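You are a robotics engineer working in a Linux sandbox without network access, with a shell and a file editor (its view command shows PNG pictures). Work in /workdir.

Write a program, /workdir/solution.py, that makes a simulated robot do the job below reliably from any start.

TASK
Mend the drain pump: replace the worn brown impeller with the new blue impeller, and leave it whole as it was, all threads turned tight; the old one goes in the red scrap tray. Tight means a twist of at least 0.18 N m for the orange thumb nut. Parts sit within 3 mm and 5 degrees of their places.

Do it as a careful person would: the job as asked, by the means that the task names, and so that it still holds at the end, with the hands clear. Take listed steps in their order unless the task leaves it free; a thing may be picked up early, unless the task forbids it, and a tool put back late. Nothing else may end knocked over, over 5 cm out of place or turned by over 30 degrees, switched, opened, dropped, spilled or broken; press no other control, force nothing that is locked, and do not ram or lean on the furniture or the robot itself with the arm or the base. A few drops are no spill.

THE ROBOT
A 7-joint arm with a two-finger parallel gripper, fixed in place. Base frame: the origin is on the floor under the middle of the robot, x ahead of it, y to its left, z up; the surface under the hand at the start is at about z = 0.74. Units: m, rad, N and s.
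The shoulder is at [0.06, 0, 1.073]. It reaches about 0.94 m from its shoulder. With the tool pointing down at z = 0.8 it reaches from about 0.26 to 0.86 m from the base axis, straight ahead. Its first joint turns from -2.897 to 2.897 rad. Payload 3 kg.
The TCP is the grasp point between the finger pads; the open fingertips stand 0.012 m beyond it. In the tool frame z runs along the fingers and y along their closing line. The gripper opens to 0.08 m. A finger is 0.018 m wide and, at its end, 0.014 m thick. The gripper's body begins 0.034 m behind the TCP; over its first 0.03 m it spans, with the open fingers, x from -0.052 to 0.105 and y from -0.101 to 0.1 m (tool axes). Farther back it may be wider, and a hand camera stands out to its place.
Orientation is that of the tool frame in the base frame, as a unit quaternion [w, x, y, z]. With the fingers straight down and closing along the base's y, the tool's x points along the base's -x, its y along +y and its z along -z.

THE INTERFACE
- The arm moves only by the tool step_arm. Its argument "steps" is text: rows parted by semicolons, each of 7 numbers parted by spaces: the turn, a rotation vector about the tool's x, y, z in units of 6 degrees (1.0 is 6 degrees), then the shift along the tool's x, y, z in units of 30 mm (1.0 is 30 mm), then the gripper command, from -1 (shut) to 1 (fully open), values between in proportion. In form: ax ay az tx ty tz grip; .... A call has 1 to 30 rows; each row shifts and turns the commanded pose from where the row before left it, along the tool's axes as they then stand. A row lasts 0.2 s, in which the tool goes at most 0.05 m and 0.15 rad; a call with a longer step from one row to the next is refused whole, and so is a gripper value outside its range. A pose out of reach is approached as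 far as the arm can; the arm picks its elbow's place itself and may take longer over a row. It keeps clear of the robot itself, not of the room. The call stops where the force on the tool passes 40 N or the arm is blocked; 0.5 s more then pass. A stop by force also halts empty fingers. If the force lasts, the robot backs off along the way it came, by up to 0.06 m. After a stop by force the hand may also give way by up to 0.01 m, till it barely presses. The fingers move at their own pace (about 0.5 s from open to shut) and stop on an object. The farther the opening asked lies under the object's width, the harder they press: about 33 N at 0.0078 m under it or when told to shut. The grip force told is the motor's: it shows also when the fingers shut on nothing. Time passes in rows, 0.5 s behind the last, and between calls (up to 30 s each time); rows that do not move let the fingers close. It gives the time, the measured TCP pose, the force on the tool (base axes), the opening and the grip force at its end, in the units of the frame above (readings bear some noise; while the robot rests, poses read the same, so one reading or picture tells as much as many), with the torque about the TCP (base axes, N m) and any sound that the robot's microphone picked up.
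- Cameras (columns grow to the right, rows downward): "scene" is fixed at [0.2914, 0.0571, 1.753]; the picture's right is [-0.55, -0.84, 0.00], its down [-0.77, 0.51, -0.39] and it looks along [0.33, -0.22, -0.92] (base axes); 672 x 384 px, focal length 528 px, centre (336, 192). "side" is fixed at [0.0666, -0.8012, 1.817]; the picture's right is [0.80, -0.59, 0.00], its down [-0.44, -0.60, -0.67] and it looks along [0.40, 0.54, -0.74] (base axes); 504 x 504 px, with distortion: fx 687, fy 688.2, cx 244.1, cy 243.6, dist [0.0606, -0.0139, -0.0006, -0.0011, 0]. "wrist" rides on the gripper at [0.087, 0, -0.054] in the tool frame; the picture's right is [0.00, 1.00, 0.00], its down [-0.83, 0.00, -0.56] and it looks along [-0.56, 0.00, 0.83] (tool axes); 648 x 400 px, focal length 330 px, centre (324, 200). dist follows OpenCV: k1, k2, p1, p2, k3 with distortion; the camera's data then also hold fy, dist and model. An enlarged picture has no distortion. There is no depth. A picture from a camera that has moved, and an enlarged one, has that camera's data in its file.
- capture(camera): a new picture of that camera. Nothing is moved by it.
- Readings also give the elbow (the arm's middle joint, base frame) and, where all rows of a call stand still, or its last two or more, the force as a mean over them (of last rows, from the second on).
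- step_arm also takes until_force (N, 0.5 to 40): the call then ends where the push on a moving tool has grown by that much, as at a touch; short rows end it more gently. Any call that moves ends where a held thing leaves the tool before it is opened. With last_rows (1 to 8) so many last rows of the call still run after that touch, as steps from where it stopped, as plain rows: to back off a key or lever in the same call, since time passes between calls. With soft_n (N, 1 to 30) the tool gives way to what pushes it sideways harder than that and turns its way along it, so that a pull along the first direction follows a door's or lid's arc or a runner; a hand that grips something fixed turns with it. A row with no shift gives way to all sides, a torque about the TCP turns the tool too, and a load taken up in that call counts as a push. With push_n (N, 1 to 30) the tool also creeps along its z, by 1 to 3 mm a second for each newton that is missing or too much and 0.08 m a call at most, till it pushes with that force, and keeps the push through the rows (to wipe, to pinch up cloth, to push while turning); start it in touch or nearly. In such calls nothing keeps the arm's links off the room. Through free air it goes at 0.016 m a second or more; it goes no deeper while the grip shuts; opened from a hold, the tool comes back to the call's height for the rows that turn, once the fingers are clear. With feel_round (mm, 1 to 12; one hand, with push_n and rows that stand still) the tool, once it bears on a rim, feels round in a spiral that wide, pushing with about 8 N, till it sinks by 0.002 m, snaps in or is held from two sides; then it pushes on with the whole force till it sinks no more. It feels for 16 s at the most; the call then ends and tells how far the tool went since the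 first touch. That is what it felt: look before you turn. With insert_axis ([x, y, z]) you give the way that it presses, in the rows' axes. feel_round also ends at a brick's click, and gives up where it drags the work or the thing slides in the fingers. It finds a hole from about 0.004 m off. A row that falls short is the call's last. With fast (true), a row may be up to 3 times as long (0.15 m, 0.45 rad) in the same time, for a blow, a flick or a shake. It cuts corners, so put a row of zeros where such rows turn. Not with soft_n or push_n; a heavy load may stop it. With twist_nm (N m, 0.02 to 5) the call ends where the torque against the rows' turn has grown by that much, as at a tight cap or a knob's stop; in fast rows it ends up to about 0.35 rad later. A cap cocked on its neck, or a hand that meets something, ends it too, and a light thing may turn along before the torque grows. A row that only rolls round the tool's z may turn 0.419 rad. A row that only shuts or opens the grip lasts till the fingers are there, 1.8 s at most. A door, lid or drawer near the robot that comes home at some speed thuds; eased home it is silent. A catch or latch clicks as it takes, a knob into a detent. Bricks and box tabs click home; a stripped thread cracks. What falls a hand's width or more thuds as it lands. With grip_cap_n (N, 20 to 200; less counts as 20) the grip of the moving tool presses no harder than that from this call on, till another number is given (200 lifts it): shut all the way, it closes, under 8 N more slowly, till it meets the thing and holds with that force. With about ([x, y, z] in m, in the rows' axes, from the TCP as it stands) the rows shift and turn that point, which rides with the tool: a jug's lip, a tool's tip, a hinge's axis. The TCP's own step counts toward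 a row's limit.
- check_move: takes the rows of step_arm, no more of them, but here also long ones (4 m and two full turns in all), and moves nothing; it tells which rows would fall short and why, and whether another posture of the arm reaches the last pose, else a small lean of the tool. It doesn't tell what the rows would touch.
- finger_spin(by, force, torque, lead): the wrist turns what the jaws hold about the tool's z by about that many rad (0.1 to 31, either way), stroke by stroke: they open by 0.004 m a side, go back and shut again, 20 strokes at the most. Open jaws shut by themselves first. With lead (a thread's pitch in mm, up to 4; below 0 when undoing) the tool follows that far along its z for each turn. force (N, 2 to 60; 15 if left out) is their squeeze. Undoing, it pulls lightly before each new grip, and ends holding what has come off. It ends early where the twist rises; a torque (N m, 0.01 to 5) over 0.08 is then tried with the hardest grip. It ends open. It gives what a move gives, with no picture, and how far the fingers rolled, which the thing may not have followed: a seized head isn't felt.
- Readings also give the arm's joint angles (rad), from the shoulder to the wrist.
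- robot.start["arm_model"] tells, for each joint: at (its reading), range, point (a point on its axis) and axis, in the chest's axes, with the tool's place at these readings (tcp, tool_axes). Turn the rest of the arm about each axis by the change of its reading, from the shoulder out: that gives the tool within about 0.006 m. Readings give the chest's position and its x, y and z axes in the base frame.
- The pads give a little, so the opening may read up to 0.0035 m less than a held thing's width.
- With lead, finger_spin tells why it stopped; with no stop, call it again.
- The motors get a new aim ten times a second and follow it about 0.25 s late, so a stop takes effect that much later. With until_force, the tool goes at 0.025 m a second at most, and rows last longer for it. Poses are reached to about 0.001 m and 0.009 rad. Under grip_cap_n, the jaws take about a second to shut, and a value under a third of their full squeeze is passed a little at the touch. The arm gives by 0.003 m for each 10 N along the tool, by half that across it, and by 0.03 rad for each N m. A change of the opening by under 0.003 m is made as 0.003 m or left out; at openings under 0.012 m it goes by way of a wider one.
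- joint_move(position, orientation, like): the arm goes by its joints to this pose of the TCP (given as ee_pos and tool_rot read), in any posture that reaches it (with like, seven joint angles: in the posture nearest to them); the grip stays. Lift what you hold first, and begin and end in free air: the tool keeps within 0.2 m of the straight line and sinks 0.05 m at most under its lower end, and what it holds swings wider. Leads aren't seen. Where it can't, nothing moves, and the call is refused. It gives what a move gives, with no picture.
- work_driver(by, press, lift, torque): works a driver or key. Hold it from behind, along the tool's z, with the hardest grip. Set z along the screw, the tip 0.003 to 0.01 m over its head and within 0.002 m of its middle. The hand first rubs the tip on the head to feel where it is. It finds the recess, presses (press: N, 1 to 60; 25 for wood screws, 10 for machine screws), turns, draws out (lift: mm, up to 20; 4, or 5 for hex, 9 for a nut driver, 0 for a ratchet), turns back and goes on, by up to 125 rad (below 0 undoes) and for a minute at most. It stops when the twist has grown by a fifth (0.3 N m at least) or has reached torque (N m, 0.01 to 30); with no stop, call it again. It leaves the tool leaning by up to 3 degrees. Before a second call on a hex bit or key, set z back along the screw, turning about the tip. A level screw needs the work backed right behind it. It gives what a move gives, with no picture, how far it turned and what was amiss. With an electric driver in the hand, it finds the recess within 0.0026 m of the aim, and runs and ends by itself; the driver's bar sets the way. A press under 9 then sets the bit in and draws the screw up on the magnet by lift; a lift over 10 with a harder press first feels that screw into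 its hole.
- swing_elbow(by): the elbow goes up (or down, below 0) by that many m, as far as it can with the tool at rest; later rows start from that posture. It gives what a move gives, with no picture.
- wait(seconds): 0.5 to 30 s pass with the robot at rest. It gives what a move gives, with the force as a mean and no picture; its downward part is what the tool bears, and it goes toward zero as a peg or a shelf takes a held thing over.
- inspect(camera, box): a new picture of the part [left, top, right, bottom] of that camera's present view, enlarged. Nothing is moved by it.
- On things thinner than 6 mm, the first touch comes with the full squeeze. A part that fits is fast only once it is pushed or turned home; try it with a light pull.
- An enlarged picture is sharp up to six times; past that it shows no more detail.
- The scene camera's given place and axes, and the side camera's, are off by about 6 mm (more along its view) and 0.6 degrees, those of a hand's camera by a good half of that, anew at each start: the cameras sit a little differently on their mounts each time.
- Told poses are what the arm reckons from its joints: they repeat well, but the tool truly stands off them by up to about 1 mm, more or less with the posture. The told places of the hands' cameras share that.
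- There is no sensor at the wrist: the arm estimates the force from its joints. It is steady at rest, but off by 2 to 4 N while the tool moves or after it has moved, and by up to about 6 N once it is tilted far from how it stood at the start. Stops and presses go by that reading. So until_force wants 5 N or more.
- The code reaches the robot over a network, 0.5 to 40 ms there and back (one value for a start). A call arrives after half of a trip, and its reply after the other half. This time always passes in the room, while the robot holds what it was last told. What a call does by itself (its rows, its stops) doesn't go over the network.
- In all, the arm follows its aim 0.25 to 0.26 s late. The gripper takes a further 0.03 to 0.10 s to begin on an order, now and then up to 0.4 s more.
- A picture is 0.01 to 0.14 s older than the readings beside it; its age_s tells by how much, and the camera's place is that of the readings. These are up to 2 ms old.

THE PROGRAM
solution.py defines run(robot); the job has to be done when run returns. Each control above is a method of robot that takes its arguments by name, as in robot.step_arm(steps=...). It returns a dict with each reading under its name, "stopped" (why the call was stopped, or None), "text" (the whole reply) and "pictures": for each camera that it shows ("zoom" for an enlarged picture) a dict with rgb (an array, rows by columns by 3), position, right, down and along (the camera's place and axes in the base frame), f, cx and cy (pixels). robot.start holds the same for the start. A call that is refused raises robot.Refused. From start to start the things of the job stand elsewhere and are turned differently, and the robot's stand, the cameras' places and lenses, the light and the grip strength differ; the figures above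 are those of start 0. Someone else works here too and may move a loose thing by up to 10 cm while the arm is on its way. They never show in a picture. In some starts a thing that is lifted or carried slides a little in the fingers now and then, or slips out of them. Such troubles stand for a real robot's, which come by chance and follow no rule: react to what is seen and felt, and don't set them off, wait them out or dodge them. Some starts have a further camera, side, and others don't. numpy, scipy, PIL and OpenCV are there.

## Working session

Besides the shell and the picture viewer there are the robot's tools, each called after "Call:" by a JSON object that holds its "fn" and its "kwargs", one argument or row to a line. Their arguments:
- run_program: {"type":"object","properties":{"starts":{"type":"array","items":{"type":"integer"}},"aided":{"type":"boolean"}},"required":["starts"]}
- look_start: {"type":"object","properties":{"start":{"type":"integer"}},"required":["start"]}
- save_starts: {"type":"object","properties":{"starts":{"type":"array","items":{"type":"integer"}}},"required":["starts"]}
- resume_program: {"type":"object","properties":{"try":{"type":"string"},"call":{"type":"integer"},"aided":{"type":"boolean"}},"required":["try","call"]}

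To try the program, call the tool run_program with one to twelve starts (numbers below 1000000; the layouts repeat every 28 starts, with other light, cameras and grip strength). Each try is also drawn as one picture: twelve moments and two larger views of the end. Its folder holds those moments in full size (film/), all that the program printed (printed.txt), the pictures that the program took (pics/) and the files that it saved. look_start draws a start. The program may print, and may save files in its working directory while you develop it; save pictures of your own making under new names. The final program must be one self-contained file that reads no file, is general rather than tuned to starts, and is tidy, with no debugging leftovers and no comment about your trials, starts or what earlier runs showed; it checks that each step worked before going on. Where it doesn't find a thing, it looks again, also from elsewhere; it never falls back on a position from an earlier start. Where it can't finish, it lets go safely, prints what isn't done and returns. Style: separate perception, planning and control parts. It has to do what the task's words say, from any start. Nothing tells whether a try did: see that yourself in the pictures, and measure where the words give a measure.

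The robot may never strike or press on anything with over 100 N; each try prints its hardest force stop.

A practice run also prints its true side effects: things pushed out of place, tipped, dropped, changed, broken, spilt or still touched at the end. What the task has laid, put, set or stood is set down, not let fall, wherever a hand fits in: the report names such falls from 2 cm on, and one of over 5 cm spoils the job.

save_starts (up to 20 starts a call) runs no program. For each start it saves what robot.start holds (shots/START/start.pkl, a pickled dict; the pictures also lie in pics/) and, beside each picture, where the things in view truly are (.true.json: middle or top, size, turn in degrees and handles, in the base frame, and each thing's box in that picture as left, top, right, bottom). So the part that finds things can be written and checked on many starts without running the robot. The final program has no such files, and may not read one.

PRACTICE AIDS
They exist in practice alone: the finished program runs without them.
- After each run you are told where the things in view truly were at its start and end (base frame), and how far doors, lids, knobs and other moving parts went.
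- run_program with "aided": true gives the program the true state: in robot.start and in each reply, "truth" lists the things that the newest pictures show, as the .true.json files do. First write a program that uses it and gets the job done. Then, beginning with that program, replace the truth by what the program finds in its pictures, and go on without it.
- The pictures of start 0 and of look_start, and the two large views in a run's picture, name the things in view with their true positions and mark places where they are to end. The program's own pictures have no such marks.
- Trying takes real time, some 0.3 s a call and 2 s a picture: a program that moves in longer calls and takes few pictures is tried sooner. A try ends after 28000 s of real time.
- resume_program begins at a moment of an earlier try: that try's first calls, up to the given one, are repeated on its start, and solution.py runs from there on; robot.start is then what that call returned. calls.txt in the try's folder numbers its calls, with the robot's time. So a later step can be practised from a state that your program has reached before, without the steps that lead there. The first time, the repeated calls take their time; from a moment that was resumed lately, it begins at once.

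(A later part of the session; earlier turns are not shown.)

```bash
cd /workdir && cat src/c_perception.py
```

```text
# =============================================================================
# Perception
# =============================================================================

# Colours are measured against the table's wood, which takes out the camera's cast: ranges of
# hue (degrees) and saturation in the plane of log(red / green) and log(blue / green), and of
# log brightness.
COLOURS = {
    "wood": ((-180, 180), (0, 0.075), (-1.2, 0.7)),
    "orange": ((-70, -16), (0.33, 3), (-2.8, 0.8)),
    "red": ((-20, 22), (0.38, 3), (-2.4, 0.5)),
    "blue": ((103, 152), (0.45, 3), (-3, 0)),
    "grey": ((102, 145), (0.1, 0.38), (-2.3, -0.22)),
    "black": ((-180, 180), (0, 0.35), (-5, -1.2)),
    "brown": ((-75, -25), (0.12, 0.5), (-2.8, -0.4)),
}
USUAL_WOOD = np.array([0.11, -0.21, 4.6])
SEARCH_SPAN = 0.12      # a missing part is sought this far to each side of a point


class Fit(NamedTuple):
    frame: np.ndarray
    edges: float        # share of the model's visible edges that the picture shows
    colour: float       # share of its visible surface that has the right colour

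    @property
    def good(self):
        return self.edges > 0.58 and self.score > 1.0

    @property
    def score(self):
        return self.edges + self.colour


class View:
    """A picture with its camera."""

    def __init__(self, picture, correction=np.eye(4), wood=USUAL_WOOD):
        axes = np.stack([picture["right"], picture["down"], picture["along"]], 1)
        self.told = pose(picture["position"], Rotation.from_matrix(axes).as_matrix())
        self.frame = self.told @ correction
        self.focal = picture["f"]
        self.centre = np.array([picture["cx"], picture["cy"]]) - 0.5
        self.rgb = np.asarray(picture["rgb"], np.float32)
        self.size = np.array(self.rgb.shape[1::-1])
        self.wood = wood
        self.hand, self.gap, self.fingers = None, None, []
        self._masks = {}

    def add_hand(self, hand, gap):
        self.hand, self.gap, self.fingers = hand, gap, moved(finger_solids(gap), hand)

    @property
    def eye(self):
        return origin(self.frame)

    @cached_property
    def tone(self):
        return cv2.GaussianBlur(np.log(self.rgb + 15), (0, 0), 0.8)

    @cached_property
    def hues(self):
        red, green, blue = cv2.split(np.log(cv2.GaussianBlur(self.rgb, (0, 0), 1.0) + 4))
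        return np.dstack([red - green, blue - green, (red + green + blue) / 3])

    def mask(self, colour):
        if colour not in self._masks:
            red, blue, light = cv2.split(self.hues - self.wood)
            measures = np.degrees(np.arctan2(blue, red)), np.hypot(red, blue), light
            self._masks[colour] = np.all([(low <= value) & (value <= high)
                                          for value, (low, high) in zip(measures, COLOURS[colour])], 0)
        return self._masks[colour]

    def project(self, points):
        local = apply(inverse(self.frame), points)
        return local[..., :2] / np.maximum(local[..., 2:], 1e-3) * self.focal + self.centre

    def ground(self, pixel, height):
        sight = self.frame[:3, :3] @ np.r_[(np.asarray(pixel) - self.centre) / self.focal, 1]
        return self.eye + sight * (height - self.eye[2]) / min(sight[2], -0.05)

    def scale(self, point):
        """Pixels to a metre at the point."""
        return self.focal / np.linalg.norm(point - self.eye)

    def inside(self, pixels, margin=3):
        return np.all((pixels > margin) & (pixels < self.size - 1 - margin), -1)

    def sees(self, points, blockers):
        return self.inside(self.project(points)) & ~hidden_by(blockers + self.fingers, points, self.eye)

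    def sample(self, image, pixels):
        index = np.rint(pixels).astype(int)
        return image[np.clip(index[..., 1], 0, self.size[1] - 1), np.clip(index[..., 0], 0, self.size[0] - 1)]

    def sample_shifted(self, image, points, shifts):
        """The image's values at each point (rows) moved by each shift (columns)."""
        lens = np.c_[self.focal * np.eye(3, 2), np.r_[0, 0, 1]]
        lens[2, :2] = self.centre
        into = self.frame[:3, :3] @ lens
        points, shifts = np.float32((points - self.eye) @ into), np.float32(shifts @ into)
        u, v, depth = (points[:, axis, None] + shifts[:, axis] for axis in range(3))
        return cv2.remap(image, u / depth, v / depth, cv2.INTER_NEAREST)


def outline(view, solids, blockers, spacing):
    """Visible edge points of the solids, with the edges' normals in the picture."""
    pieces = [(apply(solid.place, points), along @ solid.place[:3, :3].T) for solid in solids
              for points, along in solid.edges(apply(inverse(solid.place), view.eye), spacing)]
    points, along = (np.concatenate(column) for column in zip(*pieces))
    seen = view.sees(points, solids + blockers)
    points, along = points[seen], along[seen]
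    tangents = unit(view.project(points + 1e-4 * along) - view.project(points))
    return points, tangents[:, ::-1] * [1, -1]


def patches(view, solids, blockers, spacing):
    """Visible surface points of the solids, by colour."""
    for colour in sorted({solid.colour for solid in solids if solid.colour}):
        points = surface_of([solid for solid in solids if solid.colour == colour], spacing)
        yield colour, points[view.sees(points, solids + blockers)]


def colour_hits(view, solids, blockers):
    return np.concatenate([view.sample(view.mask(colour), view.project(points))
                           for colour, points in patches(view, solids, blockers, 3 * MM)])


def match_edges(view, solids, blockers, reach):
    """Seek each edge point across its edge.

    Returns the points, the way each has to move, how far, and how clear the edge is.
    """
    points, normals = outline(view, solids, blockers, 1.5 * MM)
    if len(points) < 20:
        return points[:0], points[:0], np.zeros(0), np.zeros(0)
    pixels = view.project(points)
    span = max(2.0, reach * view.scale(points.mean(0)))
    steps = np.arange(-np.ceil(span) - 1, np.ceil(span) + 1.1, 0.5)
    profiles = 0
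    for aside in (-1.5, 0, 1.5):
        start = pixels + aside * normals[:, ::-1] * [1, -1]
        spots = (start[:, None] + normals[:, None] * steps[:, None]).astype(np.float32)
        profiles += cv2.remap(view.tone, spots, None, cv2.INTER_CUBIC, borderMode=cv2.BORDER_REPLICATE) / 3
    slopes = np.linalg.norm(profiles[:, 2:] - profiles[:, :-2], axis=2)
    before, here, after, steps = slopes[:, :-2], slopes[:, 1:-1], slopes[:, 2:], steps[2:-2]
    peaks = (here >= after) & (here > before)
    best = np.argmax(peaks * np.sqrt(here) * np.exp(-0.85 * (steps / span) ** 2), 1)
    before, here, after = (values[np.arange(len(best)), best] for values in (before, here, after))
    offsets = steps[best] + 0.25 * np.clip((before - after) / (before - 2 * here + after - 1e-9), -2, 2)
    clarity = np.clip((here - 0.012) / 0.06, 0, 1) * peaks.any(1)
    depth = (points - view.eye) @ view.frame[:3, 2]
    ways = np.c_[normals, -np.sum(normals * (pixels - view.centre), 1) / view.focal] @ view.frame[:3, :3].T
    return points, ways, offsets * depth / view.focal, clarity


def robust_step(jacobian, misses, clarity, reach, so_far):
    """One Gauss-Newton step for unknowns that are scaled to a unit prior."""
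    step = np.zeros(len(so_far))
    for width in (0.7, 0.4, 0.3):
        weights = clarity / (1 + ((misses - jacobian @ step) / (width * reach)) ** 2) / MM ** 2
        normal = jacobian.T @ (jacobian * weights[:, None]) + np.eye(len(step))
        step = np.linalg.solve(normal, jacobian.T @ (weights * misses) - so_far)
    return step


def freedom(shift, rotation=(0, 0, 0), axes=np.eye(3)):
    """How far a frame may be off along and about three axes: one twist in each row."""
    return np.kron(np.eye(2), axes.T) * np.r_[shift, rotation][:, None]


def twisted(frame, twist):
    return shifted(turned(frame, twist[3:], origin(frame)), twist[:3])


ON_TABLE = freedom((0.01, 0.01, 0), (0, 0, 0.2))
ANY_WAY = freedom((0.01, 0.01, 0.01), (0.3, 0.3, 0.3))
REACHES = np.array([3, 2, 1.4, 1, 0.8, 0.7]) * MM
WIDE_REACHES = np.r_[np.array([6, 5, 4]) * MM, REACHES, REACHES[-1]]


def judge(views, model, frame, blockers):
    solids, found = moved(model, frame), []
    for view in views:
        _, _, misses, clarity = match_edges(view, solids, blockers, REACHES[-1])
        found += list((np.abs(misses) < max(0.55 * MM, 0.9 / view.scale(origin(frame)))) & (clarity > 0.15))
    hits = np.concatenate([colour_hits(view, solids, blockers) for view in views])
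    return Fit(frame, float(np.mean(found)) if found else 0.0, float(hits.mean()) if len(hits) >= 10 else 1.0)


def refine(views, model, frame, free, blockers=(), reaches=REACHES):
    """Move the model within its freedom until its edges lie on those of the pictures."""
    blockers, start, state = list(blockers), frame, np.zeros(len(free))
    for reach in reaches:
        matches = [match_edges(view, moved(model, frame), blockers, reach) for view in views]
        points, ways, misses, clarity = (np.concatenate(column) for column in zip(*matches))
        jacobian = np.c_[ways, np.cross(points - origin(frame), ways)] @ free.T
        state += robust_step(jacobian, misses, clarity, reach, state)
        frame = twisted(start, state @ free)
    return judge(views, model, frame, blockers)


def edge_maps(view, blur, count=12):
    """For each of several directions, how clearly each pixel lies on an edge across that direction."""
    smooth = cv2.GaussianBlur(view.tone, (0, 0), blur)
    dx, dy = (1.25 * blur * cv2.Sobel(smooth, cv2.CV_32F, *order, ksize=1) for order in ((1, 0), (0, 1)))
    straight, slanting = np.sum(dx * dx - dy * dy, -1), np.sum(2 * dx * dy, -1)
    contrasts = [np.sqrt(np.maximum(straight * np.cos(angle) + slanting * np.sin(angle), 0))
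                 for angle in 2 * np.pi * np.arange(count) / count]
    return [np.float32(contrast / (contrast + 0.2)) for contrast in contrasts]


def ratings(view, model, frames, shifts, blockers, blur):
    """How well each frame (rows) at each shift (columns) matches the blurred edges and the colours."""
    maps = edge_maps(view, max(0.8, blur * view.scale(origin(frames[0]))))
    masks = {solid.colour: np.float32(view.mask(solid.colour)) for solid in model if solid.colour}
    scores = np.zeros((len(frames), len(shifts)))
    for score, frame in zip(scores, frames):
        solids = moved(model, frame)
        points, normals = outline(view, solids, blockers, 4 * MM)
        if len(points) < 8:
            continue
        directions = np.rint(np.arctan2(normals[:, 1], normals[:, 0]) / np.pi * len(maps)).astype(int) % len(maps)
        for direction in set(directions):
            score += view.sample_shifted(maps[direction], points[directions == direction], shifts).sum(0)
        score *= 2 / len(points)
        for colour, points in patches(view, solids, blockers, 5 * MM):
            if len(points):
                score += view.sample_shifted(masks[colour], points, shifts).mean(0) / len(masks)
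    return scores


def scan(views, model, frames, shifts, blockers=(), blur=1.2 * MM):
    """The best of the frames, each tried at all the shifts."""
    scores = sum(ratings(view, model, frames, shifts, list(blockers), blur) for view in views)
    frame, shift = np.unravel_index(np.argmax(scores), scores.shape)
    return shifted(frames[frame], shifts[shift])


def level_shifts(span, step=2.5 * MM):
    return lattice(spread(-span, span, step), spread(-span, span, step), [0.0])


def spins(frame, symmetry, step=0.1):
    """The frame turned about its own axis to each angle that looks different."""
    if not symmetry:
        return [frame]
    return [frame @ spin(yaw) for yaw in spread(-np.pi / symmetry, np.pi / symmetry, step)]


def blobs(view, colour, height, least, most):
    """Middles of the patches of a colour whose area, lying at that height, is in a range."""
    mask = cv2.morphologyEx(view.mask(colour).astype(np.uint8), cv2.MORPH_OPEN, np.ones((2, 2), np.uint8))
    _, _, stats, middles = cv2.connectedComponentsWithStats(mask)
    points = []
    for area, middle in zip(stats[1:, cv2.CC_STAT_AREA], middles[1:]):
        point = view.ground(middle, height)
        depth = (point - view.eye) @ view.frame[:3, 2]
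        area *= depth ** 3 / view.focal ** 2 / np.linalg.norm(point - view.eye)
        if least < area < most and depth < 1.5:
            points.append(point)
    return points


def best_of(fits):
    return max(fits, key=lambda fit: fit.score, default=None)


def spot_pump(view, model, nuts):
    """The pump anywhere in a picture, sought from the colour of its nuts, or else of its coil."""
    if nuts:
        colour, anchor = "orange", origin(nuts[0].seat) + 0.012 * UP
    else:
        colour, anchor = "red", np.array([0, -0.045, 0.036])
    fits = []
    for point in blobs(view, colour, TABLE + anchor[2], 1.5e-4, 2.5e-3)[:12]:
        frames = [pose(point) @ spin(yaw) @ pose(-anchor) for yaw in spread(-np.pi, np.pi, 0.1)]
        first = refine([view], model, scan([view], model, frames, level_shifts(5 * MM)), ON_TABLE)
        fits += [first] + [refine([view], model, first.frame @ spin(yaw), ON_TABLE) for yaw in np.radians([120, 240])]
        if best_of(fits).edges > 0.8:
            break
    return best_of(fit for fit in fits if fit.good)


def track(view, model, frame, span, blockers=(), symmetry=0):
    """A model that lies near a known pose, at the same height and tilt."""
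    fit = refine([view], model, frame, ON_TABLE, blockers)
    if fit.edges < 0.8:
        start = scan([view], model, spins(frame, symmetry), level_shifts(span), blockers)
        fit = best_of([fit, refine([view], model, start, ON_TABLE, blockers)])
    return fit


def on_support(view, part, point, blockers):
    """A part that stands upright near a point, on the table or in a tray."""
    fit = track(view, part.solids, pose(at_height(point, TABLE)), 0.015, blockers, part.symmetry)
    if not fit.good:
        return fit
    loose = refine([view], part.solids, fit.frame, freedom((0.01, 0.01, 0.006), (0, 0, 0.2)), blockers).frame
    height = min(TABLE + SUPPORTS, key=lambda height: abs(height - loose[2, 3]) + 0.3 * (height - TABLE))
    start = pose(view.ground(view.project(origin(loose)), height), loose[:3, :3])
    return refine([view], part.solids, start, ON_TABLE, blockers, REACHES[2:])


def on_seat(view, part, seat, blockers):
    """A part that is on the axis of its seat, but may stand higher or askew."""
    shifts = lattice([0.0], [0.0], spread(0, 0.01, 2 * MM))
    start = scan([view], part.solids, spins(seat, part.symmetry), shifts, blockers)
    free = freedom((0.0004, 0.0004, 0.003), (0.02, 0.02, 0.1))
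    return best_of(refine([view], part.solids, frame, free, blockers) for frame in (seat, start))


def in_fingers(view, model, frame, hand):
    """A held model, which may have slid along the pads or swung between them.

    One picture tells the distance only roughly, so the known place across the fingers is kept
    unless the model has plainly moved.
    """
    axes = hand[:3, :3]
    fit = refine([view], model, frame, freedom((0.0002, 0.0005, 0.003), (0.015, 0.02, 0.03), axes))
    if fit.edges > 0.8 and np.linalg.norm(origin(fit.frame) - origin(frame)) < 1.5 * MM:
        return fit
    free = freedom((0.002, 0.0005, 0.003), (0.015, 0.05, 0.03), axes)
    shifts = lattice(spread(-0.008, 0.008, 2 * MM), [0.0], spread(-0.004, 0.012, 2 * MM)) @ axes.T
    frames = [turned(frame, angle * axes[:, 1], origin(hand)) for angle in spread(-0.6, 0.6, 0.15)]
    return best_of(refine([view], model, start, free) for start in (fit.frame, scan([view], model, frames, shifts)))


def attitudes(step=0.35):
    """Rotations that point an axis every way."""
    return [turn(tilt * ray(angle)) for tilt in spread(0, np.pi, step)
            for angle in np.linspace(0, 2 * np.pi, 1 + int(2 * np.pi * np.sin(tilt) / step), endpoint=False)]


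def coloured_places(views, part, centre, twins):
    """Places round a centre that have the part's colour in all the views, but for one in which they may be hidden."""
    size = min(part.radius, 0.03)
    across = spread(-SEARCH_SPAN, SEARCH_SPAN, np.clip(size / 5, 3 * MM, 5 * MM))
    places = at_height(centre, TABLE) + lattice(across, across, spread(0.006, 0.14, across[1] - across[0]))
    shares = []
    for view in views:
        box = int(1.4 * size * view.scale(centre))
        pixels = view.project(places)
        shares.append(view.sample(cv2.blur(np.float32(view.mask(part.colour)), (box, box)), pixels)
                      * view.inside(pixels))
    shares = np.sort(shares, 0)[1]
    for twin in twins:
        shares[np.linalg.norm(places - twin, axis=1) < 1.7 * part.radius] = 0
    best = np.argsort(-shares)[:8000]
    return places[best[shares[best] > max(0.12, 0.35 * shares.max())]]


def in_any_pose(views, part, places, blockers):
    """A part that lies any way up with its middle at one of the places."""
    centre = np.median(places, 0)
    frames = [pose(centre, rotation) @ pose(-part.middle) for rotation in attitudes()]
    scores = sum(ratings(view, part.core, frames, places - centre, [], 2 * MM) for view in views)
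    nudges = lattice(*[spread(-0.004, 0.004, 2 * MM)] * 3)
    fits = []
    for index in np.argsort(-scores.max(1))[:10]:
        frame = shifted(frames[index], places[np.argmax(scores[index])] - centre)
        frame = scan(views, part.solids, spins(frame, part.symmetry, 0.15), nudges, blockers, 2 * MM)
        fit = refine(views, part.solids, frame, ANY_WAY, blockers, WIDE_REACHES)
        if apply(fit.frame, surface_of(part.solids, 3 * MM))[:, 2].min() > TABLE - 3 * MM:
            fits.append(fit)
    return best_of(fit for fit in fits if fit.good)


def levelled(frame):
    """The frame set exactly upright on a support if it is nearly so."""
    height = min(TABLE + SUPPORTS, key=lambda height: abs(height - frame[2, 3]))
    if tilt_of(frame) > 0.06 or abs(height - frame[2, 3]) > 1.5 * MM:
        return frame
    return pose(at_height(origin(frame), height)) @ spin(bearing(frame[:3, 0]))


def calibrate(views, model, frame):
    """The error in the hand camera's told place, and the pose of a model, from several views of it."""
    free = freedom((0.01, 0.01, 0.0003), (0, 0, 0.2))
    mount = freedom((0.004, 0.004, 0.005), (0.008, 0.008, 0.008))
    start, state, correction = frame, np.zeros(12), np.eye(4)
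    for reach in WIDE_REACHES:
        rows = []
        for view in views:
            points, ways, misses, clarity = match_edges(view, moved(model, frame), [], reach)
            axes = view.frame[:3, :3]
            rows.append((np.c_[np.c_[ways, np.cross(points - origin(frame), ways)] @ free.T,
                               -np.c_[ways @ axes, np.cross(points - view.eye, ways) @ axes] @ mount.T],
                         misses, clarity))
        state += robust_step(*(np.concatenate(column) for column in zip(*rows)), reach, state)
        frame, correction = twisted(start, state[:6] @ free), twisted(np.eye(4), state[6:] @ mount)
        for view in views:
            view.frame = view.told @ correction
    return correction, frame


def wood_colour(view, middle):
    """The colour of the table round a point on it."""
    points = np.array([middle + radius * ray(angle) for radius in (0.12, 0.14, 0.16)
                       for angle in spread(0, 2 * np.pi, 0.05)])
    pixels = view.project(points[view.sees(points, [])])
    return np.median(view.sample(view.hues, pixels), 0)


def bare_table(view):
    """Where the picture shows the table's top. The floor has a like hue, but is darker and beyond an edge."""
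    sharp = ndimage.binary_dilation(np.linalg.norm(np.gradient(view.tone.mean(2)), axis=0) > 0.055)
    labels, count = ndimage.label(view.mask("wood") & ~sharp)
    regions = np.arange(count + 1)
    light = ndimage.mean(view.hues[..., 2], labels, regions) - view.wood[2]
    table = (regions > 0) & (np.bincount(labels.ravel()) > 1500) & (light > -0.45)
    return ndimage.binary_closing(table[labels], iterations=2)


def ground_share(view, place, radius, colour, blockers):
    """How much of what can be seen of a level disc has the colour."""
    offsets = level_shifts(radius, 3 * MM)
    points = place + offsets[np.linalg.norm(offsets, axis=1) <= radius]
    points = points[view.sees(points, blockers)]
    return float(view.sample(view.mask(colour), view.project(points)).mean()) if len(points) else 1.0


def scrap_tray(view):
    """The frame of the red tray's floor, with x along its length, if the picture shows all of it."""
    _, labels, stats, middles = cv2.connectedComponentsWithStats(view.mask("red").astype(np.uint8))
    for label in 1 + np.argsort(-stats[1:, cv2.CC_STAT_AREA])[:4]:
        hull = cv2.convexHull(cv2.findNonZero((labels == label).astype(np.uint8)))[:, 0]
        covered = cv2.fillConvexPoly(np.zeros(labels.shape, np.uint8), hull, 1) > 0
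        plan = view.ground(middles[label], TABLE) + level_shifts(0.13, 1.5 * MM)
        for height in (0, TRAY_HEIGHT):
            plan = plan[view.sample(covered, view.project(plan + height * UP))]
        if len(plan) < 100 or not view.inside(hull, 1).all():
            continue
        middle, sides, angle = cv2.minAreaRect(plan[:, :2].astype(np.float32))
        if 0.1 < min(sides) < 0.13 and 0.12 < max(sides) < 0.15:
            yaw = np.radians(angle) + (np.pi / 2 if sides[1] > sides[0] else 0)
            return pose(at_height(middle, TABLE + TRAY_FLOOR)) @ spin(yaw)
    return None


def see_pump(work, view):
    """Bring the pump's pose up to date. The cover and the ring have play, so they only guide the fit."""
    blockers = work.load_solids(view.hand) + work.loose_solids()
    fit = track(view, work.pump_model(), work.pump, 0.01, blockers)
    if fit.edges < 0.58:
        return False
    blockers += moved(work.fitted_solids((COVER, RING, WORN, SPARE)), fit.frame)
    model = PUMP_BODY + work.fitted_solids((NUT,))
    work.pump = refine([view], model, fit.frame, ON_TABLE, blockers, REACHES[2:]).frame
    return True


def see_seated(work, view, item):
    """Whether an item stands straight over its seat; if so, its height is noted."""
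    seat = work.seat(item)
    fit = on_seat(view, item.part, seat, work.surroundings(item))
    if not fit.good or flat_distance(origin(fit.frame), origin(seat)) > 2 * MM or tilt_of(fit.frame) > 0.06:
        return False
    item.fitted, item.height = True, fit.frame[2, 3] - seat[2, 3]
    item.frame = pose(origin(fit.frame)) @ spin(bearing(fit.frame[:3, 0]))
    return True


def see_between_fingers(work, view, item):
    """Place a fitted item more finely from close by, keeping the height that was seen from above."""
    free = freedom((0.001, 0.001, 0.0001), (0, 0, 0.05))
    fit = refine([view], item.part.solids, item.frame, free, work.surroundings(item), REACHES[1:])
    if fit.good:
        item.frame = fit.frame
    return fit.good


def see_loose(work, view, item, span):
    fit = track(view, item.part.solids, item.frame, span, work.surroundings(item), item.part.symmetry)
    if fit.good:
        item.frame = fit.frame
    return fit.good


def see_load(work, view):
    """Bring the held item's place in the fingers up to date."""
    item = work.held
    solids = item.part.solids
    if item.part.give:
        squash = np.diag([1, min(1, view.gap / item.part.width), 1, 1])
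        solids = moved(solids, inverse(item.grip) @ squash @ item.grip)
    fit = in_fingers(view, solids, view.hand @ item.grip, view.hand)
    if fit.good:
        item.grip = inverse(view.hand) @ fit.frame
    return fit.good


def see_anywhere(work, views, item, centre):
    """Find an item near a point in whatever pose, from views from several sides."""
    places = coloured_places(views, item.part, centre, work.twins(item))
    fit = in_any_pose(views, item.part, places, work.surroundings(item)) if len(places) else None
    if fit:
        item.frame = levelled(fit.frame)
    return bool(fit)


def candidates(work, view, item, near):
    """Patches of an item's colour and size that are not its twins, the nearest first."""
    part = item.part
    area = np.pi * part.radius ** 2
    points = [point for point in blobs(view, part.colour, TABLE + part.middle[2], 0.12 * area, 3 * area)
              if all(flat_distance(view.ground(view.project(point), twin[2]), twin) > 0.012
                     for twin in work.twins(item))]
    return sorted(points, key=lambda point: flat_distance(point, near))[:6]
```

```bash
cd /workdir && cat src/e_control.py; cat /tmp/a.py
```

```text
# =============================================================================
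# Control
# =============================================================================

FULL_OPENING = 0.08
STROKE = 2.1        # how far the wrist rolls with one grip on a nut
ROLL_STEP = 0.41


class Setback(Exception):
    """A step did not work."""


class Arm:
    """Moves of the hand. A move that cannot be made, or loses the load, raises a Setback."""

    def __init__(self, robot):
        self.robot, self.reading = robot, robot.start
        self.asked, self.loaded = FULL_OPENING, False
        self.middle_roll = float(np.mean(robot.start["arm_model"]["range"][6]))

    # ---- readings ------------------------------------------------------------

    def call(self, control, **arguments):
        try:
            reply = control(**arguments)
        except self.robot.Refused as refusal:
            raise Setback(f"the robot refused a call: {refusal}") from refusal
        self.reading = {**self.reading, **reply}
        return reply

    @property
    def pose(self):
        w, x, y, z = self.reading["tool_rot"]
        return pose(self.reading["ee_pos"], Rotation.from_quat([x, y, z, w]).as_matrix())

    @property
    def height(self):
        return self.reading["ee_pos"][2]

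    @property
    def gap(self):
        return self.reading["finger_gap"]

    @property
    def holding(self):
        return self.gap > 0.004 and self.reading["grip_force"] > 1

    def confirm_hold(self):
        """Whether the fingers hold something. On a soft part their force may fail for a moment."""
        if not self.holding:
            self.call(self.robot.wait, seconds=0.5)
        return self.holding

    # ---- rows ----------------------------------------------------------------

    def row(self, rotvec=(0, 0, 0), shift=(0, 0, 0)):
        return np.r_[np.divide(rotvec, np.radians(6)), np.divide(shift, 0.03), 2 * self.asked / FULL_OPENING - 1]

    def jaw_row(self, opening):
        self.asked = min(opening, FULL_OPENING)
        return self.row()

    def roll_rows(self, angle, advance=0.0, step=ROLL_STEP):
        """A roll, clockwise from above, and an advance along the fingers."""
        count = max(1, int(np.ceil(abs(angle) / step)))
        return [self.row(angle / count * UP, advance / count * UP)] * count

    def path_rows(self, start, target, step):
        """A straight way between two poses, rolling the way round that keeps the last joint in its range."""
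        yaw, lean, shift = yaw_of(start), lean_of(start), origin(target) - origin(start)
        roll = self.reading["joint angles"][6] - self.middle_roll
        roll += wrap(heading(origin(target)) - heading(origin(start)))
        swing = roll + wrap(yaw_of(target) - yaw - roll)
        tip = lean_of(target) - lean
        count = max(1, int(np.ceil(max(np.linalg.norm(shift) / step, np.hypot(swing, np.linalg.norm(tip)) / 0.14))))
        way = [hand_pose(origin(start) + share * shift, yaw + share * swing, lean + share * tip)
               for share in np.linspace(0, 1, count + 1)]
        steps = [inverse(before) @ after for before, after in zip(way, way[1:])]
        return [self.row(rotvec_of(step[:3, :3]), origin(step)) for step in steps]

    def step(self, rows, **options):
        """Run the rows of one call; returns why it was stopped, if it was."""
        steps = "; ".join(" ".join(f"{value:.4f}" for value in row) for row in rows)
        reason = self.call(self.robot.step_arm, steps=steps, **options)["stopped"]
        if self.loaded and not self.confirm_hold():
            raise Setback("the load slipped out of the fingers")
        return reason

    def send(self, rows, **options):
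        """Run rows; returns whether the force or twist that the options name ended them."""
        for first in range(0, len(rows), 30):
            reason = self.step(rows[first:first + 30], **options)
            if reason:
                met = "as much as was asked" in reason or "torque grew" in reason
                if not met and "left the tool" not in reason:
                    raise Setback("the hand was blocked")
                return met
        return False

    # ---- moves ---------------------------------------------------------------

    def move(self, target, step=0.04, **options):
        """Go straight to a pose; returns whether a touch ended the move."""
        for _ in range(5):
            if self.send(self.path_rows(self.pose, target, step), **options):
                return True
            if gap_between(self.pose, target) < 0.005:
                return False
        raise Setback("the hand does not get to its place")

    def settle(self, target):
        """Get exactly to a pose. The joints stick on tiny steps, so each correction comes with a short lift."""
        if gap_between(self.pose, target) > 0.003:
            self.move(target, step=0.015)
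        for _ in range(4):
            error = origin(target) - origin(self.pose)
            if np.hypot(*error[:2]) < 0.3 * MM and gap_between(self.pose, target) < 0.7 * MM:
                return
            above = shifted(target, 2 * MM * UP)
            self.send(self.path_rows(self.pose, above, 0.01) + [self.row()] + self.path_rows(above, target, 0.01))

    def rise(self, height=CRUISE):
        if self.height < height - 0.003:
            self.move(within_reach(raised_to(self.pose, height)), step=0.03)

    def lift_elbow(self):
        """Rolls of the wrist make the elbow drift sideways; bring it back over the arm's line."""
        aside = np.cross(ray(heading(origin(self.pose))), np.subtract(self.reading["elbow"], SHOULDER))[2]
        if abs(aside) > 0.08:
            self.call(self.robot.swing_elbow, by=0.3)

    def travel(self, target):
        """Go up, across and down to a pose at or above the cruising height."""
        self.rise(target[2, 3])
        self.lift_elbow()
        if self.height > target[2, 3] + 0.01:
            self.move(within_reach(raised_to(target, self.height)))
        self.move(target)
        self.move(target)

    def hover(self, hand):
        """Go to the cruising height over a pose, and higher if the hand leans before or after."""
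        lean = max(lean_angle(hand), lean_angle(self.pose))
        self.travel(within_reach(raised_to(hand, CRUISE + np.clip(0.15 * (lean - 0.05), 0, 0.06))))

    def lower(self, hand, force, slack=0.0):
        """Go gently down to a pose, or past it by the slack; returns how far above it the hand stopped.

        The force reading is rough, so an early touch counts only if it comes twice at the same height.
        """
        goal = shifted(hand, -slack * UP)
        for _ in range(6):
            if not self.move(goal, step=0.004 if force > 6 else 0.0015, until_force=force):
                break
            first = self.height
            if first < hand[2, 3] + 1.5 * MM:
                break
            self.move(shifted(self.pose, 0.003 * UP))
            if not self.move(goal, step=0.0015, until_force=force) or self.height > first - MM:
                break
        return self.height - hand[2, 3]

    def feel_for_hole(self):
        """Press lightly on a rim and feel round until the load sinks."""
        self.step([self.row()] * 2, push_n=8, feel_round=3)

    # ---- fingers -------------------------------------------------------------

    def open(self, opening):
        self.loaded = False
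        self.send([self.jaw_row(opening)])

    def grasp(self, part):
        self.send([self.jaw_row(part.squeeze)], grip_cap_n=200)
        if not self.confirm_hold() or not part.width - part.give - 0.004 < self.gap < part.width + 0.004:
            self.open(max(part.opening, self.gap + 0.006))
            raise Setback(f"the fingers did not close on the {part.name}")
        self.loaded = True

    def roll_back(self, yaw):
        """Rows that let go of a nut and roll the open fingers round it to a yaw."""
        return [self.jaw_row(NUT.opening)] + self.roll_rows(wrap(yaw_of(self.pose) - yaw))

    def regrip(self, yaw, squeeze, cap=200):
        """Take a new grip on a nut at another yaw."""
        self.send(self.roll_back(yaw) + [self.row(), self.jaw_row(squeeze)], grip_cap_n=cap)
        if abs(self.gap - NUT.width) > 0.004:
            raise Setback("the fingers did not close on the nut")

    def twist_after(self, angle):
        """Roll a little, and read the torque against the roll once the hand is at rest."""
        self.send(self.roll_rows(angle))
        return self.reading["moment"][2]


class Eyes:
    """The hand camera. Its place is reckoned from the hand's, so that both are in exactly the same frame."""

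    def __init__(self, robot, arm):
        self.robot, self.arm = robot, arm
        self.whole = View(robot.start["pictures"]["wrist"])
        self.mount = inverse(arm.pose) @ self.whole.told
        self.correction, self.wood = np.eye(4), USUAL_WOOD

    def box_round(self, point, radius):
        self.whole.frame = self.arm.pose @ self.mount @ self.correction
        pixel, half = self.whole.project(point), radius * self.whole.scale(point)
        low, high = np.maximum(pixel - half, 0), np.minimum(pixel + half, self.whole.size)
        return [int(value) for value in (*low, *high)] if np.all(high - low > 30) else None

    def look(self, point=None, radius=None):
        """A new picture: the whole view, or an enlarged one round a point."""
        box = None if point is None else self.box_round(point, radius)
        if box:
            picture = self.arm.call(self.robot.inspect, camera="wrist", box=box)["pictures"]["zoom"]
        else:
            picture = self.arm.call(self.robot.capture, camera="wrist")["pictures"]["wrist"]
        hand = self.arm.pose
        view = View({**picture, "position": origin(hand @ self.mount)}, self.correction, self.wood)
        view.add_hand(hand, self.arm.gap)
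        return view


exec(open('/workdir/dev/vis.py').read())
def desc(h,item):
    if h is None: return None
    G=inverse(h)@item.frame
    return 'lean %.0f wrist %.1f z %.4f grip tilt %s'%(np.degrees(lean_angle(h)),wrist_turn(h),h[2,3],np.round(np.degrees(np.arctan2(G[0,2],-G[2,2]))))
for s in (19,9):
    run='014_start%d'%s; vs=views_of(run); d=vs[max(n for n in vs if any(i[0]=='worn impeller' and i[4] is not None for i in vs[n]['items']))]
    w=work_of(d); b=Bench(origin(w.pump)); b.bare[:]=True
    for place in places_in_tray(w.tray):
        t=time.time(); h=b.clearest(settings_of(w.worn,place),.026,w.surroundings(w.worn)); print(s,place,None if h is None else (np.degrees(lean_angle(h)),wrist_turn(h)),time.time()-t)
w=work_of(views_of('014_start0')[414+2] if 416 in views_of('014_start0') else list(views_of('014_start0').values())[80]); b=Bench(origin(w.pump)); b.bare[:]=True
w.held=None
spot=np.array([.45,.2,TABLE])
for item,tilts in ((w.nuts[0],(0,46,90,180)),(w.ring,(0,90,180)),(w.spare,(0,114)),(w.cover,(0,140))):
  for tilt in tilts:
    F=pose(spot,turn(np.radians(tilt)*ray(.7))); F=shifted(F,(TABLE-apply(F,surface_of(item.part.solids,.002))[:,2].min())*UP); item.frame=F; item.fitted=False; item.grip=None
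    t=time.time(); h=None
    for o in item.part.width+np.array([.016,.008]):
        h=b.clearest(grips_of(item),o,w.surroundings(item),item.solids())
        if h is not None: break
    out=[item.name,tilt,desc(h,item)]
    if h is not None:
        item.grip=inverse(h)@item.frame; k=b.clearest(settings_of(item,spot),item.part.opening,w.surroundings(item))
        out+=['-> lean %.0f part tilt %.0f'%(np.degrees(lean_angle(k)),np.degrees(tilt_of(k@item.grip))) if k is not None else None]
    print(*out,'%.1fs'%(time.time()-t)); item.frame=None
```

```bash
cd /workdir && cat src/f_job.py
```

```text
# =============================================================================
# The job
# =============================================================================

TIGHT = 0.27                # twist to be read; the task asks for 0.18, and the reading is rough
TIGHTENING_GRIP = 35        # at this force the pads slip on a nut before its thread can come to harm
RUNNING_SQUEEZE = 0.021     # opening asked for on a nut that turns freely
HOME = 1.6 * MM             # a part that is seen no higher than this above its seat is down
LEAD = THREAD_PITCH * STROKE / (2 * np.pi)


class Repair:
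    """The steps of the job. Each checks its result, and can be begun again after a Setback."""

    def __init__(self, robot):
        self.robot, self.work, self.bench = robot, Work(), None
        self.arm = Arm(robot)
        self.eyes = Eyes(robot, self.arm)

    # ---- looking -------------------------------------------------------------

    def search(self, what, near, spot):
        """Look from one lookout after another until spot(view) gives something."""
        for hand in lookouts(near):
            self.arm.travel(hand)
            found = spot(self.eyes.look())
            if found is not None:
                return found
        raise Setback(f"the {what} was not found")

    def find_pump(self, near):
        work = self.work
        nuts = [nut for nut in work.nuts if nut.fitted]
        work.pump = self.search("pump", near, lambda view: spot_pump(view, work.pump_model(), nuts)).frame

    def check_pump(self, view):
        if not see_pump(self.work, view):
            self.find_pump(origin(self.work.pump))
            raise Setback("the pump was not where it had been")

    def look_at(self, item):
        return self.eyes.look(item.middle, item.part.radius + 0.03)

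    def spot_upright(self, view, item, near):
        """An upright item anywhere in a picture: patches of its colour are enlarged and tried one by one."""
        for point in candidates(self.work, view, item, near):
            close = self.eyes.look(point, item.part.radius + 0.03)
            fit = on_support(close, item.part, point, self.work.surroundings(item))
            if fit.good and fit.edges > 0.7:
                return fit.frame
        return None

    def examine(self, item, near):
        """Look at a place from four sides; returns whether the item lies there, in whatever pose."""
        centre, views = at_height(near, TABLE + 0.04), []
        for hand in views_round(centre):
            self.arm.travel(hand)
            views.append(self.eyes.look(centre, SEARCH_SPAN + 0.02))
        return see_anywhere(self.work, views, item, centre)

    def search_afield(self, item, near):
        """Examine each new patch of an item's colour that the lookouts show."""
        examined = [near]

        def spot(view):
            for point in candidates(self.work, view, item, near)[:2]:
                if len(examined) < 6 and all(flat_distance(point, place) > 0.08 for place in examined):
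                    examined.append(point)
                    if self.examine(item, point):
                        return item.frame
            return None

        self.search(item.name, near, spot)

    def look_at_seat(self, item, yaw):
        """Whether an item is on its seat, seen from above it."""
        self.arm.hover(hand_pose(origin(self.work.seat(item)), yaw))
        view = self.eyes.look(origin(self.work.pump) + 0.09 * UP, 0.09)
        self.check_pump(view)
        return see_seated(self.work, view, item)

    def check_seated(self, item, yaw):
        if not self.look_at_seat(item, yaw):
            self.work.lose(item, origin(self.work.seat(item)))
            raise Setback(f"the {item.name} is not on its seat")

    def locate(self, item):
        """Find an item if it is missing: where it was lost, back on its seat, or farther afield."""
        work = self.work
        if item.fitted or item.frame is not None:
            return
        near, seat = origin(work.pump) if item.near is None else item.near, origin(work.seat(item))
        found = self.examine(item, near)
        at_seat = np.linalg.norm(origin(item.frame) - seat) < 0.01 if found else flat_distance(near, seat) < 0.04
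        if not (at_seat and self.look_at_seat(item, yaw_between_studs(work.pump)) or found):
            self.search_afield(item, near)

    def find_tray(self):
        work, tray = self.work, None
        near = origin(work.pump if work.tray is None else work.tray)
        if work.tray is not None:
            self.arm.travel(facing(near, height=CRUISE + 0.06))
            tray = scrap_tray(self.eyes.look())
        work.tray = self.search("scrap tray", near, scrap_tray) if tray is None else tray

    def calibrate_camera(self):
        work, views = self.work, []
        self.eyes.wood = wood_colour(self.eyes.look(), origin(work.pump))
        for hand in calibration_poses(work.pump):
            self.arm.travel(hand)
            views.append(self.eyes.look(origin(work.pump) + 0.1 * UP, 0.08))
        correction, pump = calibrate(views, work.pump_model(), work.pump)
        if not all(judge([view], work.pump_model(), pump, []).edges > 0.7 for view in views):
            raise Setback("the views of the pump do not agree")
        self.eyes.correction, work.pump = correction, pump

    def map_table(self):
        work = self.work
        self.bench = Bench(origin(work.pump))
        middle = origin(work.pump) - 0.08 * ray(heading(origin(work.pump)))
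        for turn_by in (2.9, 1.5, 0, -1.5):
            self.arm.travel(within_reach(hand_pose(at_height(middle, LOOKOUT), heading(middle) + turn_by)))
            view = self.eyes.look()
            self.bench.add(view)
            if work.tray is None:
                work.tray = scrap_tray(view)
            if work.spare.frame is None:
                work.spare.frame = self.spot_upright(view, work.spare, origin(work.pump))

    def survey(self):
        scene = View(self.arm.call(self.robot.capture, camera="scene")["pictures"]["scene"])
        hint = spot_pump(scene, self.work.pump_model(), self.work.nuts)
        self.find_pump(origin(hint.frame) if hint else scene.ground(scene.centre, TABLE))
        self.calibrate_camera()
        self.map_table()

    # ---- taking hold ---------------------------------------------------------

    def straddle(self, hand, opening, start=TABLE):
        """Bring the open fingers down to a pose; gently for the last part, and from a height on."""
        self.arm.open(opening)
        above = raised_to(hand, max(start, hand[2, 3] + 0.028))
        self.arm.move(above, step=0.03)
        self.arm.move(above)
        if self.arm.lower(hand, 8) > 2 * MM:
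            raise Setback("the fingers met something on their way down")

    def reach_fitted(self, item, yaw):
        """Put the open fingers round an item on the pump."""
        work, part = self.work, item.part
        self.check_seated(item, yaw)
        self.straddle(hand_pose(origin(item.frame) + part.grip * UP, yaw), part.opening)
        if not see_between_fingers(work, self.eyes.look(), item):
            raise Setback(f"the {item.name} is not between the fingers")
        self.arm.settle(hand_pose(origin(item.frame) + part.grip * UP, yaw))

    def plan_grip(self, item):
        """The hand's pose on a loose item, and the opening to get there with."""
        ways = grips_of(item)
        for opening in item.part.width + np.array([0.016, 0.008]):
            hand = self.bench.clearest(ways, opening, self.work.surroundings(item), item.solids())
            if hand is not None:
                return hand, opening
        self.work.lose(item, item.middle)
        raise Setback(f"there is no way to take the {item.name}")

    def reach_loose(self, item):
        """Put the open fingers round an item that is not on its seat."""
        work, arm = self.work, self.arm
        arm.hover(hand_pose(item.middle, yaw_of(self.plan_grip(item)[0])))
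        at_pump = flat_distance(item.middle, origin(work.pump)) < 0.16
        if at_pump:
            see_pump(work, self.eyes.look())
        if not see_loose(work, self.look_at(item), item, 0.015):
            work.lose(item, item.middle)
            raise Setback(f"the {item.name} is not where it was")
        hand, opening = self.plan_grip(item)
        hold = inverse(item.frame) @ hand
        if gap_between(raised_to(hand, arm.height), arm.pose) > 0.003:
            arm.hover(hand)
        self.straddle(hand, opening, TABLE + PUMP_TOP if at_pump else TABLE)
        if not see_loose(work, self.eyes.look(), item, 0.005) or gap_between(item.frame @ hold, hand) > 0.008:
            work.lose(item, item.middle)
            raise Setback(f"the {item.name} is not between the fingers")
        arm.settle(item.frame @ hold)

    def lift(self, item):
        """Close the fingers on an item and lift it gently."""
        work, arm = self.work, self.arm
        arm.grasp(item.part)
        start, fitted = arm.pose, item.fitted
        work.held, item.fitted, item.grip = item, False, inverse(start) @ item.frame
        if arm.move(shifted(start, 0.008 * UP), step=0.002, until_force=7):
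            arm.move(start)
            arm.open(item.part.opening)
            work.held, item.fitted = None, fitted
            raise Setback(f"the {item.name} does not come off")
        arm.move(shifted(start, 0.028 * UP), step=0.01)

    def hold(self, item):
        """Have an item in the fingers, above the pump's height."""
        if self.work.held is not item:
            self.locate(item)
            if not item.fitted:
                self.reach_loose(item)
            elif item.part is NUT:
                self.unscrew(item)
            else:
                self.reach_fitted(item, yaw_between_studs(self.work.pump))
            self.lift(item)
        self.arm.rise()

    def hold_straight(self, item):
        """Have an item in the fingers as it is needed for fitting; if it lay otherwise, it is stood up first."""
        for _ in range(6):
            self.hold(item)
            if see_load(self.work, self.eyes.look()) and sits_well(item):
                return
            self.park(item)
        raise Setback(f"the {item.name} cannot be stood upright")

    # ---- putting down --------------------------------------------------------

    def release(self):
        item, self.work.held = self.work.held, None
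        self.arm.open(item.part.opening)
        self.arm.move(shifted(self.arm.pose, 0.03 * UP), step=0.015)

    def plan_setting(self, places):
        """The first of the places that the held item can be put on, and the hand's pose there."""
        item = self.work.held
        for place in places:
            hand = self.bench.clearest(settings_of(item, place), item.part.opening, self.work.surroundings(item))
            if hand is not None:
                return place, hand
            self.bench.strike_out(place, 0.01)
        raise Setback(f"there is no room to set the {item.name} down")

    def set_down(self, places, ground):
        """Put the held item, as upright as can be, on a place that shows the colour of the ground."""
        work, arm, item = self.work, self.arm, self.work.held
        see_load(work, self.eyes.look())
        place, hand = self.plan_setting(places)
        goal = origin(hand @ item.grip)
        arm.hover(hand)
        view = self.eyes.look()
        seen = see_load(work, view)
        blockers = work.load_solids(view.hand) + work.surroundings(item)
        if ground_share(view, place, item.part.radius + 0.006, ground, blockers) < 0.8:
            self.bench.strike_out(place, item.part.radius)
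            raise Setback(f"the place for the {item.name} is taken")
        hand = shifted(hand, goal - origin(hand @ item.grip))
        arm.move(shifted(hand, (0.018 if seen else 0.05) * UP), step=0.03)
        if arm.lower(hand, 5, slack=0.003) > 0.012 and seen:
            self.bench.strike_out(place, item.part.radius)
            raise Setback(f"the {item.name} met something on its way down")
        lying = arm.pose @ item.grip
        item.frame = pose(at_height(origin(lying), place[2])) @ spin(bearing(lying[:3, 0]))
        self.release()
        arm.rise(arm.height + 0.05)
        if tilt_of(lying) > 0.5 or not see_loose(work, self.look_at(item), item, 0.012):
            work.lose(item, place)
            self.locate(item)

    def park(self, item):
        self.hold(item)
        place = self.bench.parking(item.part, self.work.pump, self.work.loose())
        if place is None:
            raise Setback(f"there is no free place for the {item.name}")
        self.set_down([place], "wood")

    def scrap(self, item):
        self.hold(item)
        self.find_tray()
        self.set_down(places_in_tray(self.work.tray), "red")
        if not self.work.in_tray(item):
            raise Setback(f"the {item.name} is not in the scrap tray")

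    def check_scrap(self, item):
        if self.work.held is None and item.frame is not None:
            self.find_tray()
            if not see_loose(self.work, self.look_at(item), item, 0.015):
                self.work.lose(item, origin(self.work.tray))
        self.locate(item)
        if self.work.held or not self.work.in_tray(item):
            self.scrap(item)

    # ---- fitting -------------------------------------------------------------

    def aim(self, item, yaw, height):
        """Look at the load and the pump; returns the pose that has the load at a height over its seat."""
        view = self.eyes.look()
        if not see_load(self.work, view) or not sits_well(item):
            raise Setback(f"the {item.name} has slid in the fingers")
        self.check_pump(view)
        return hand_over_seat(self.work.seat(item), item, yaw, height)

    def insert(self, item):
        """Put an item on its seat; a nut as far as it goes without turning."""
        work, arm, part = self.work, self.arm, item.part
        self.hold_straight(item)
        yaw = yaw_facing_in(work.pump, origin(work.seat(item))) if part is NUT else yaw_between_studs(work.pump)
        arm.hover(hand_over_seat(work.seat(item), item, yaw, part.entry))
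        arm.move(self.aim(item, yaw, part.entry + 0.012), step=0.015)
        arm.settle(self.aim(item, yaw, part.entry + 0.0025))
        rest = THREAD_LENGTH if part is NUT else 0.0
        down = hand_over_seat(work.seat(item), item, yaw, part.seat + rest)
        margin = min((part.entry - part.seat - rest) / 2 + 0.2 * MM, 3 * MM)
        if arm.lower(down, 5, slack=0.002) > margin:
            arm.feel_for_hole()
        if arm.height > down[2, 3] + margin:
            arm.move(shifted(arm.pose, 0.025 * UP), step=0.005)
            self.park(item)
            raise Setback(f"the {item.name} did not go down on its seat")
        item.fitted, item.height = True, rest
        self.release()

    def fit(self, item):
        self.locate(item)
        if not item.fitted or item.height > HOME:
            self.insert(item)
        self.check_seated(item, yaw_between_studs(self.work.pump))
        if item.height > HOME:
            raise Setback(f"the {item.name} stands too high")

    # ---- nuts ----------------------------------------------------------------

    def reach_nut(self, nut):
        """Put the open fingers round a nut on its stud; returns the yaw at the middle of a stroke."""
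        yaw = yaw_for_turning(self.work.pump, origin(self.work.seat(nut)))
        self.reach_fitted(nut, yaw)
        return yaw

    def stroke(self, yaw, way, lead=LEAD, squeeze=RUNNING_SQUEEZE):
        """Take a new grip and turn a nut down (way 1) or up (-1); returns whether it got tight."""
        self.arm.regrip(yaw + way * STROKE / 2, squeeze, TIGHTENING_GRIP if way > 0 else 200)
        limit = {"twist_nm": 0.32} if way > 0 else {}
        return self.arm.send(self.arm.roll_rows(way * STROKE, way * lead), **limit)

    def follow_nut(self, nut, yaw):
        """See between the fingers how high a nut has got, and bring the hand level with it."""
        work, arm = self.work, self.arm
        arm.send(arm.roll_back(yaw))
        work.pump = shifted(work.pump, at_height(origin(arm.pose) - origin(work.seat(nut)), 0))
        if not see_seated(work, self.eyes.look(), nut):
            raise Setback("the nut is not between the fingers")
        arm.settle(hand_pose(origin(nut.frame) + NUT.grip * UP, yaw))

    def unscrew(self, nut):
        yaw = self.reach_nut(nut)
        for _ in range(4):
            if nut.height > THREAD_LENGTH - 0.8 * MM:
                break
            for count in range(int(np.ceil((THREAD_LENGTH - nut.height) / LEAD))):
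                self.stroke(yaw, -1, squeeze=NUT.squeeze if count < 2 else RUNNING_SQUEEZE)
            self.follow_nut(nut, yaw)
        else:
            raise Setback("the nut does not come up its thread")
        for _ in range(5):
            self.stroke(yaw, -1, lead=0.0)
        self.follow_nut(nut, yaw)

    def run_down(self, nut, yaw):
        for _ in range(5):
            if nut.height < MM:
                return
            for _ in range(int((nut.height - 0.3 * MM) / LEAD)):
                if self.stroke(yaw, 1):
                    break
            self.follow_nut(nut, yaw)
        raise Setback("the nut does not run down its thread")

    def holds_twist(self, yaw):
        """Measure the twist on a nut in small steps, against the readings of the same roll in the air."""
        arm = self.arm
        arm.send(arm.roll_back(yaw + STROKE / 2))
        idle = np.mean([arm.twist_after(STROKE / 12) for _ in range(12)])
        arm.regrip(yaw + STROKE / 2, NUT.squeeze, TIGHTENING_GRIP)
        twists = []
        while len(twists) < 32:
            twists.append(arm.twist_after(STROKE / 32) - idle)
            if len(twists) >= 3 and np.mean(twists[-3:]) > TIGHT:
                return True
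        return False

    def tighten(self, yaw):
        for _ in range(3):
            for _ in range(4):
                if self.stroke(yaw, 1, lead=LEAD / 2, squeeze=NUT.squeeze):
                    break
            if self.holds_twist(yaw):
                return
        raise Setback("the nut does not get tight")

    def fasten(self, nut):
        self.locate(nut)
        if not nut.fitted or nut.height > THREAD_LENGTH + HOME:
            self.insert(nut)
        yaw = self.reach_nut(nut)
        self.run_down(nut, yaw)
        self.tighten(yaw)
        self.arm.send(self.arm.roll_back(yaw))
        self.check_seated(nut, yaw)
        if nut.height > HOME:
            raise Setback("the nut was tight before it was down")

    # ---- the whole -----------------------------------------------------------

    def steps(self):
        work = self.work
        yield "find the pump", self.survey, ()
        for number, nut in enumerate(work.nuts, 1):
            yield f"take off nut {number}", self.park, (nut,)
        yield "take off the cover", self.park, (work.cover,)
        yield "take out the seal ring", self.park, (work.ring,)
        yield "put the worn impeller in the scrap tray", self.scrap, (work.worn,)
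        yield "fit the new impeller", self.fit, (work.spare,)
        yield "fit the seal ring", self.fit, (work.ring,)
        yield "fit the cover", self.fit, (work.cover,)
        for number, nut in enumerate(work.nuts, 1):
            yield f"tighten nut {number}", self.fasten, (nut,)
        yield "see that the worn impeller still lies in the scrap tray", self.check_scrap, (work.worn,)

    def back_off(self):
        """Note a load that is gone, let go of all but a load, and lift the hand."""
        work, arm = self.work, self.arm
        if self.bench:
            self.bench.shun_last_choice()
        if work.held and not arm.holding:
            work.lose(work.held, origin(arm.pose))
        if not work.held:
            arm.open(max(arm.asked, arm.gap + 0.008 * arm.holding))
        arm.rise()

    def persist(self, step, arguments=(), tries=10):
        """Do a step, beginning it again after a setback; returns the last setback if it never worked."""
        trouble = None
        for _ in range(tries):
            try:
                if trouble:
                    self.back_off()
                step(*arguments)
                return None
            except Setback as setback:
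                trouble = setback
        return trouble

    def withdraw(self):
        """Set down what is still held and lift the hand clear."""
        self.persist(self.back_off, tries=2)
        if self.work.held:
            self.persist(self.park, (self.work.held,), tries=3)
        self.persist(self.back_off, tries=2)
        self.persist(self.arm.rise, (CRUISE + 0.05,), tries=2)


def run(robot):
    repair = Repair(robot)
    steps = list(repair.steps())
    for index, (_, step, arguments) in enumerate(steps):
        trouble = repair.persist(step, arguments)
        if trouble:
            repair.withdraw()
            print(f"Stopped: {trouble}. Not done: " + "; ".join(name for name, _, _ in steps[index:]) + ".")
            return
    repair.withdraw()
    print("The impeller is replaced, the nuts are tight and the worn impeller is in the scrap tray.")
```

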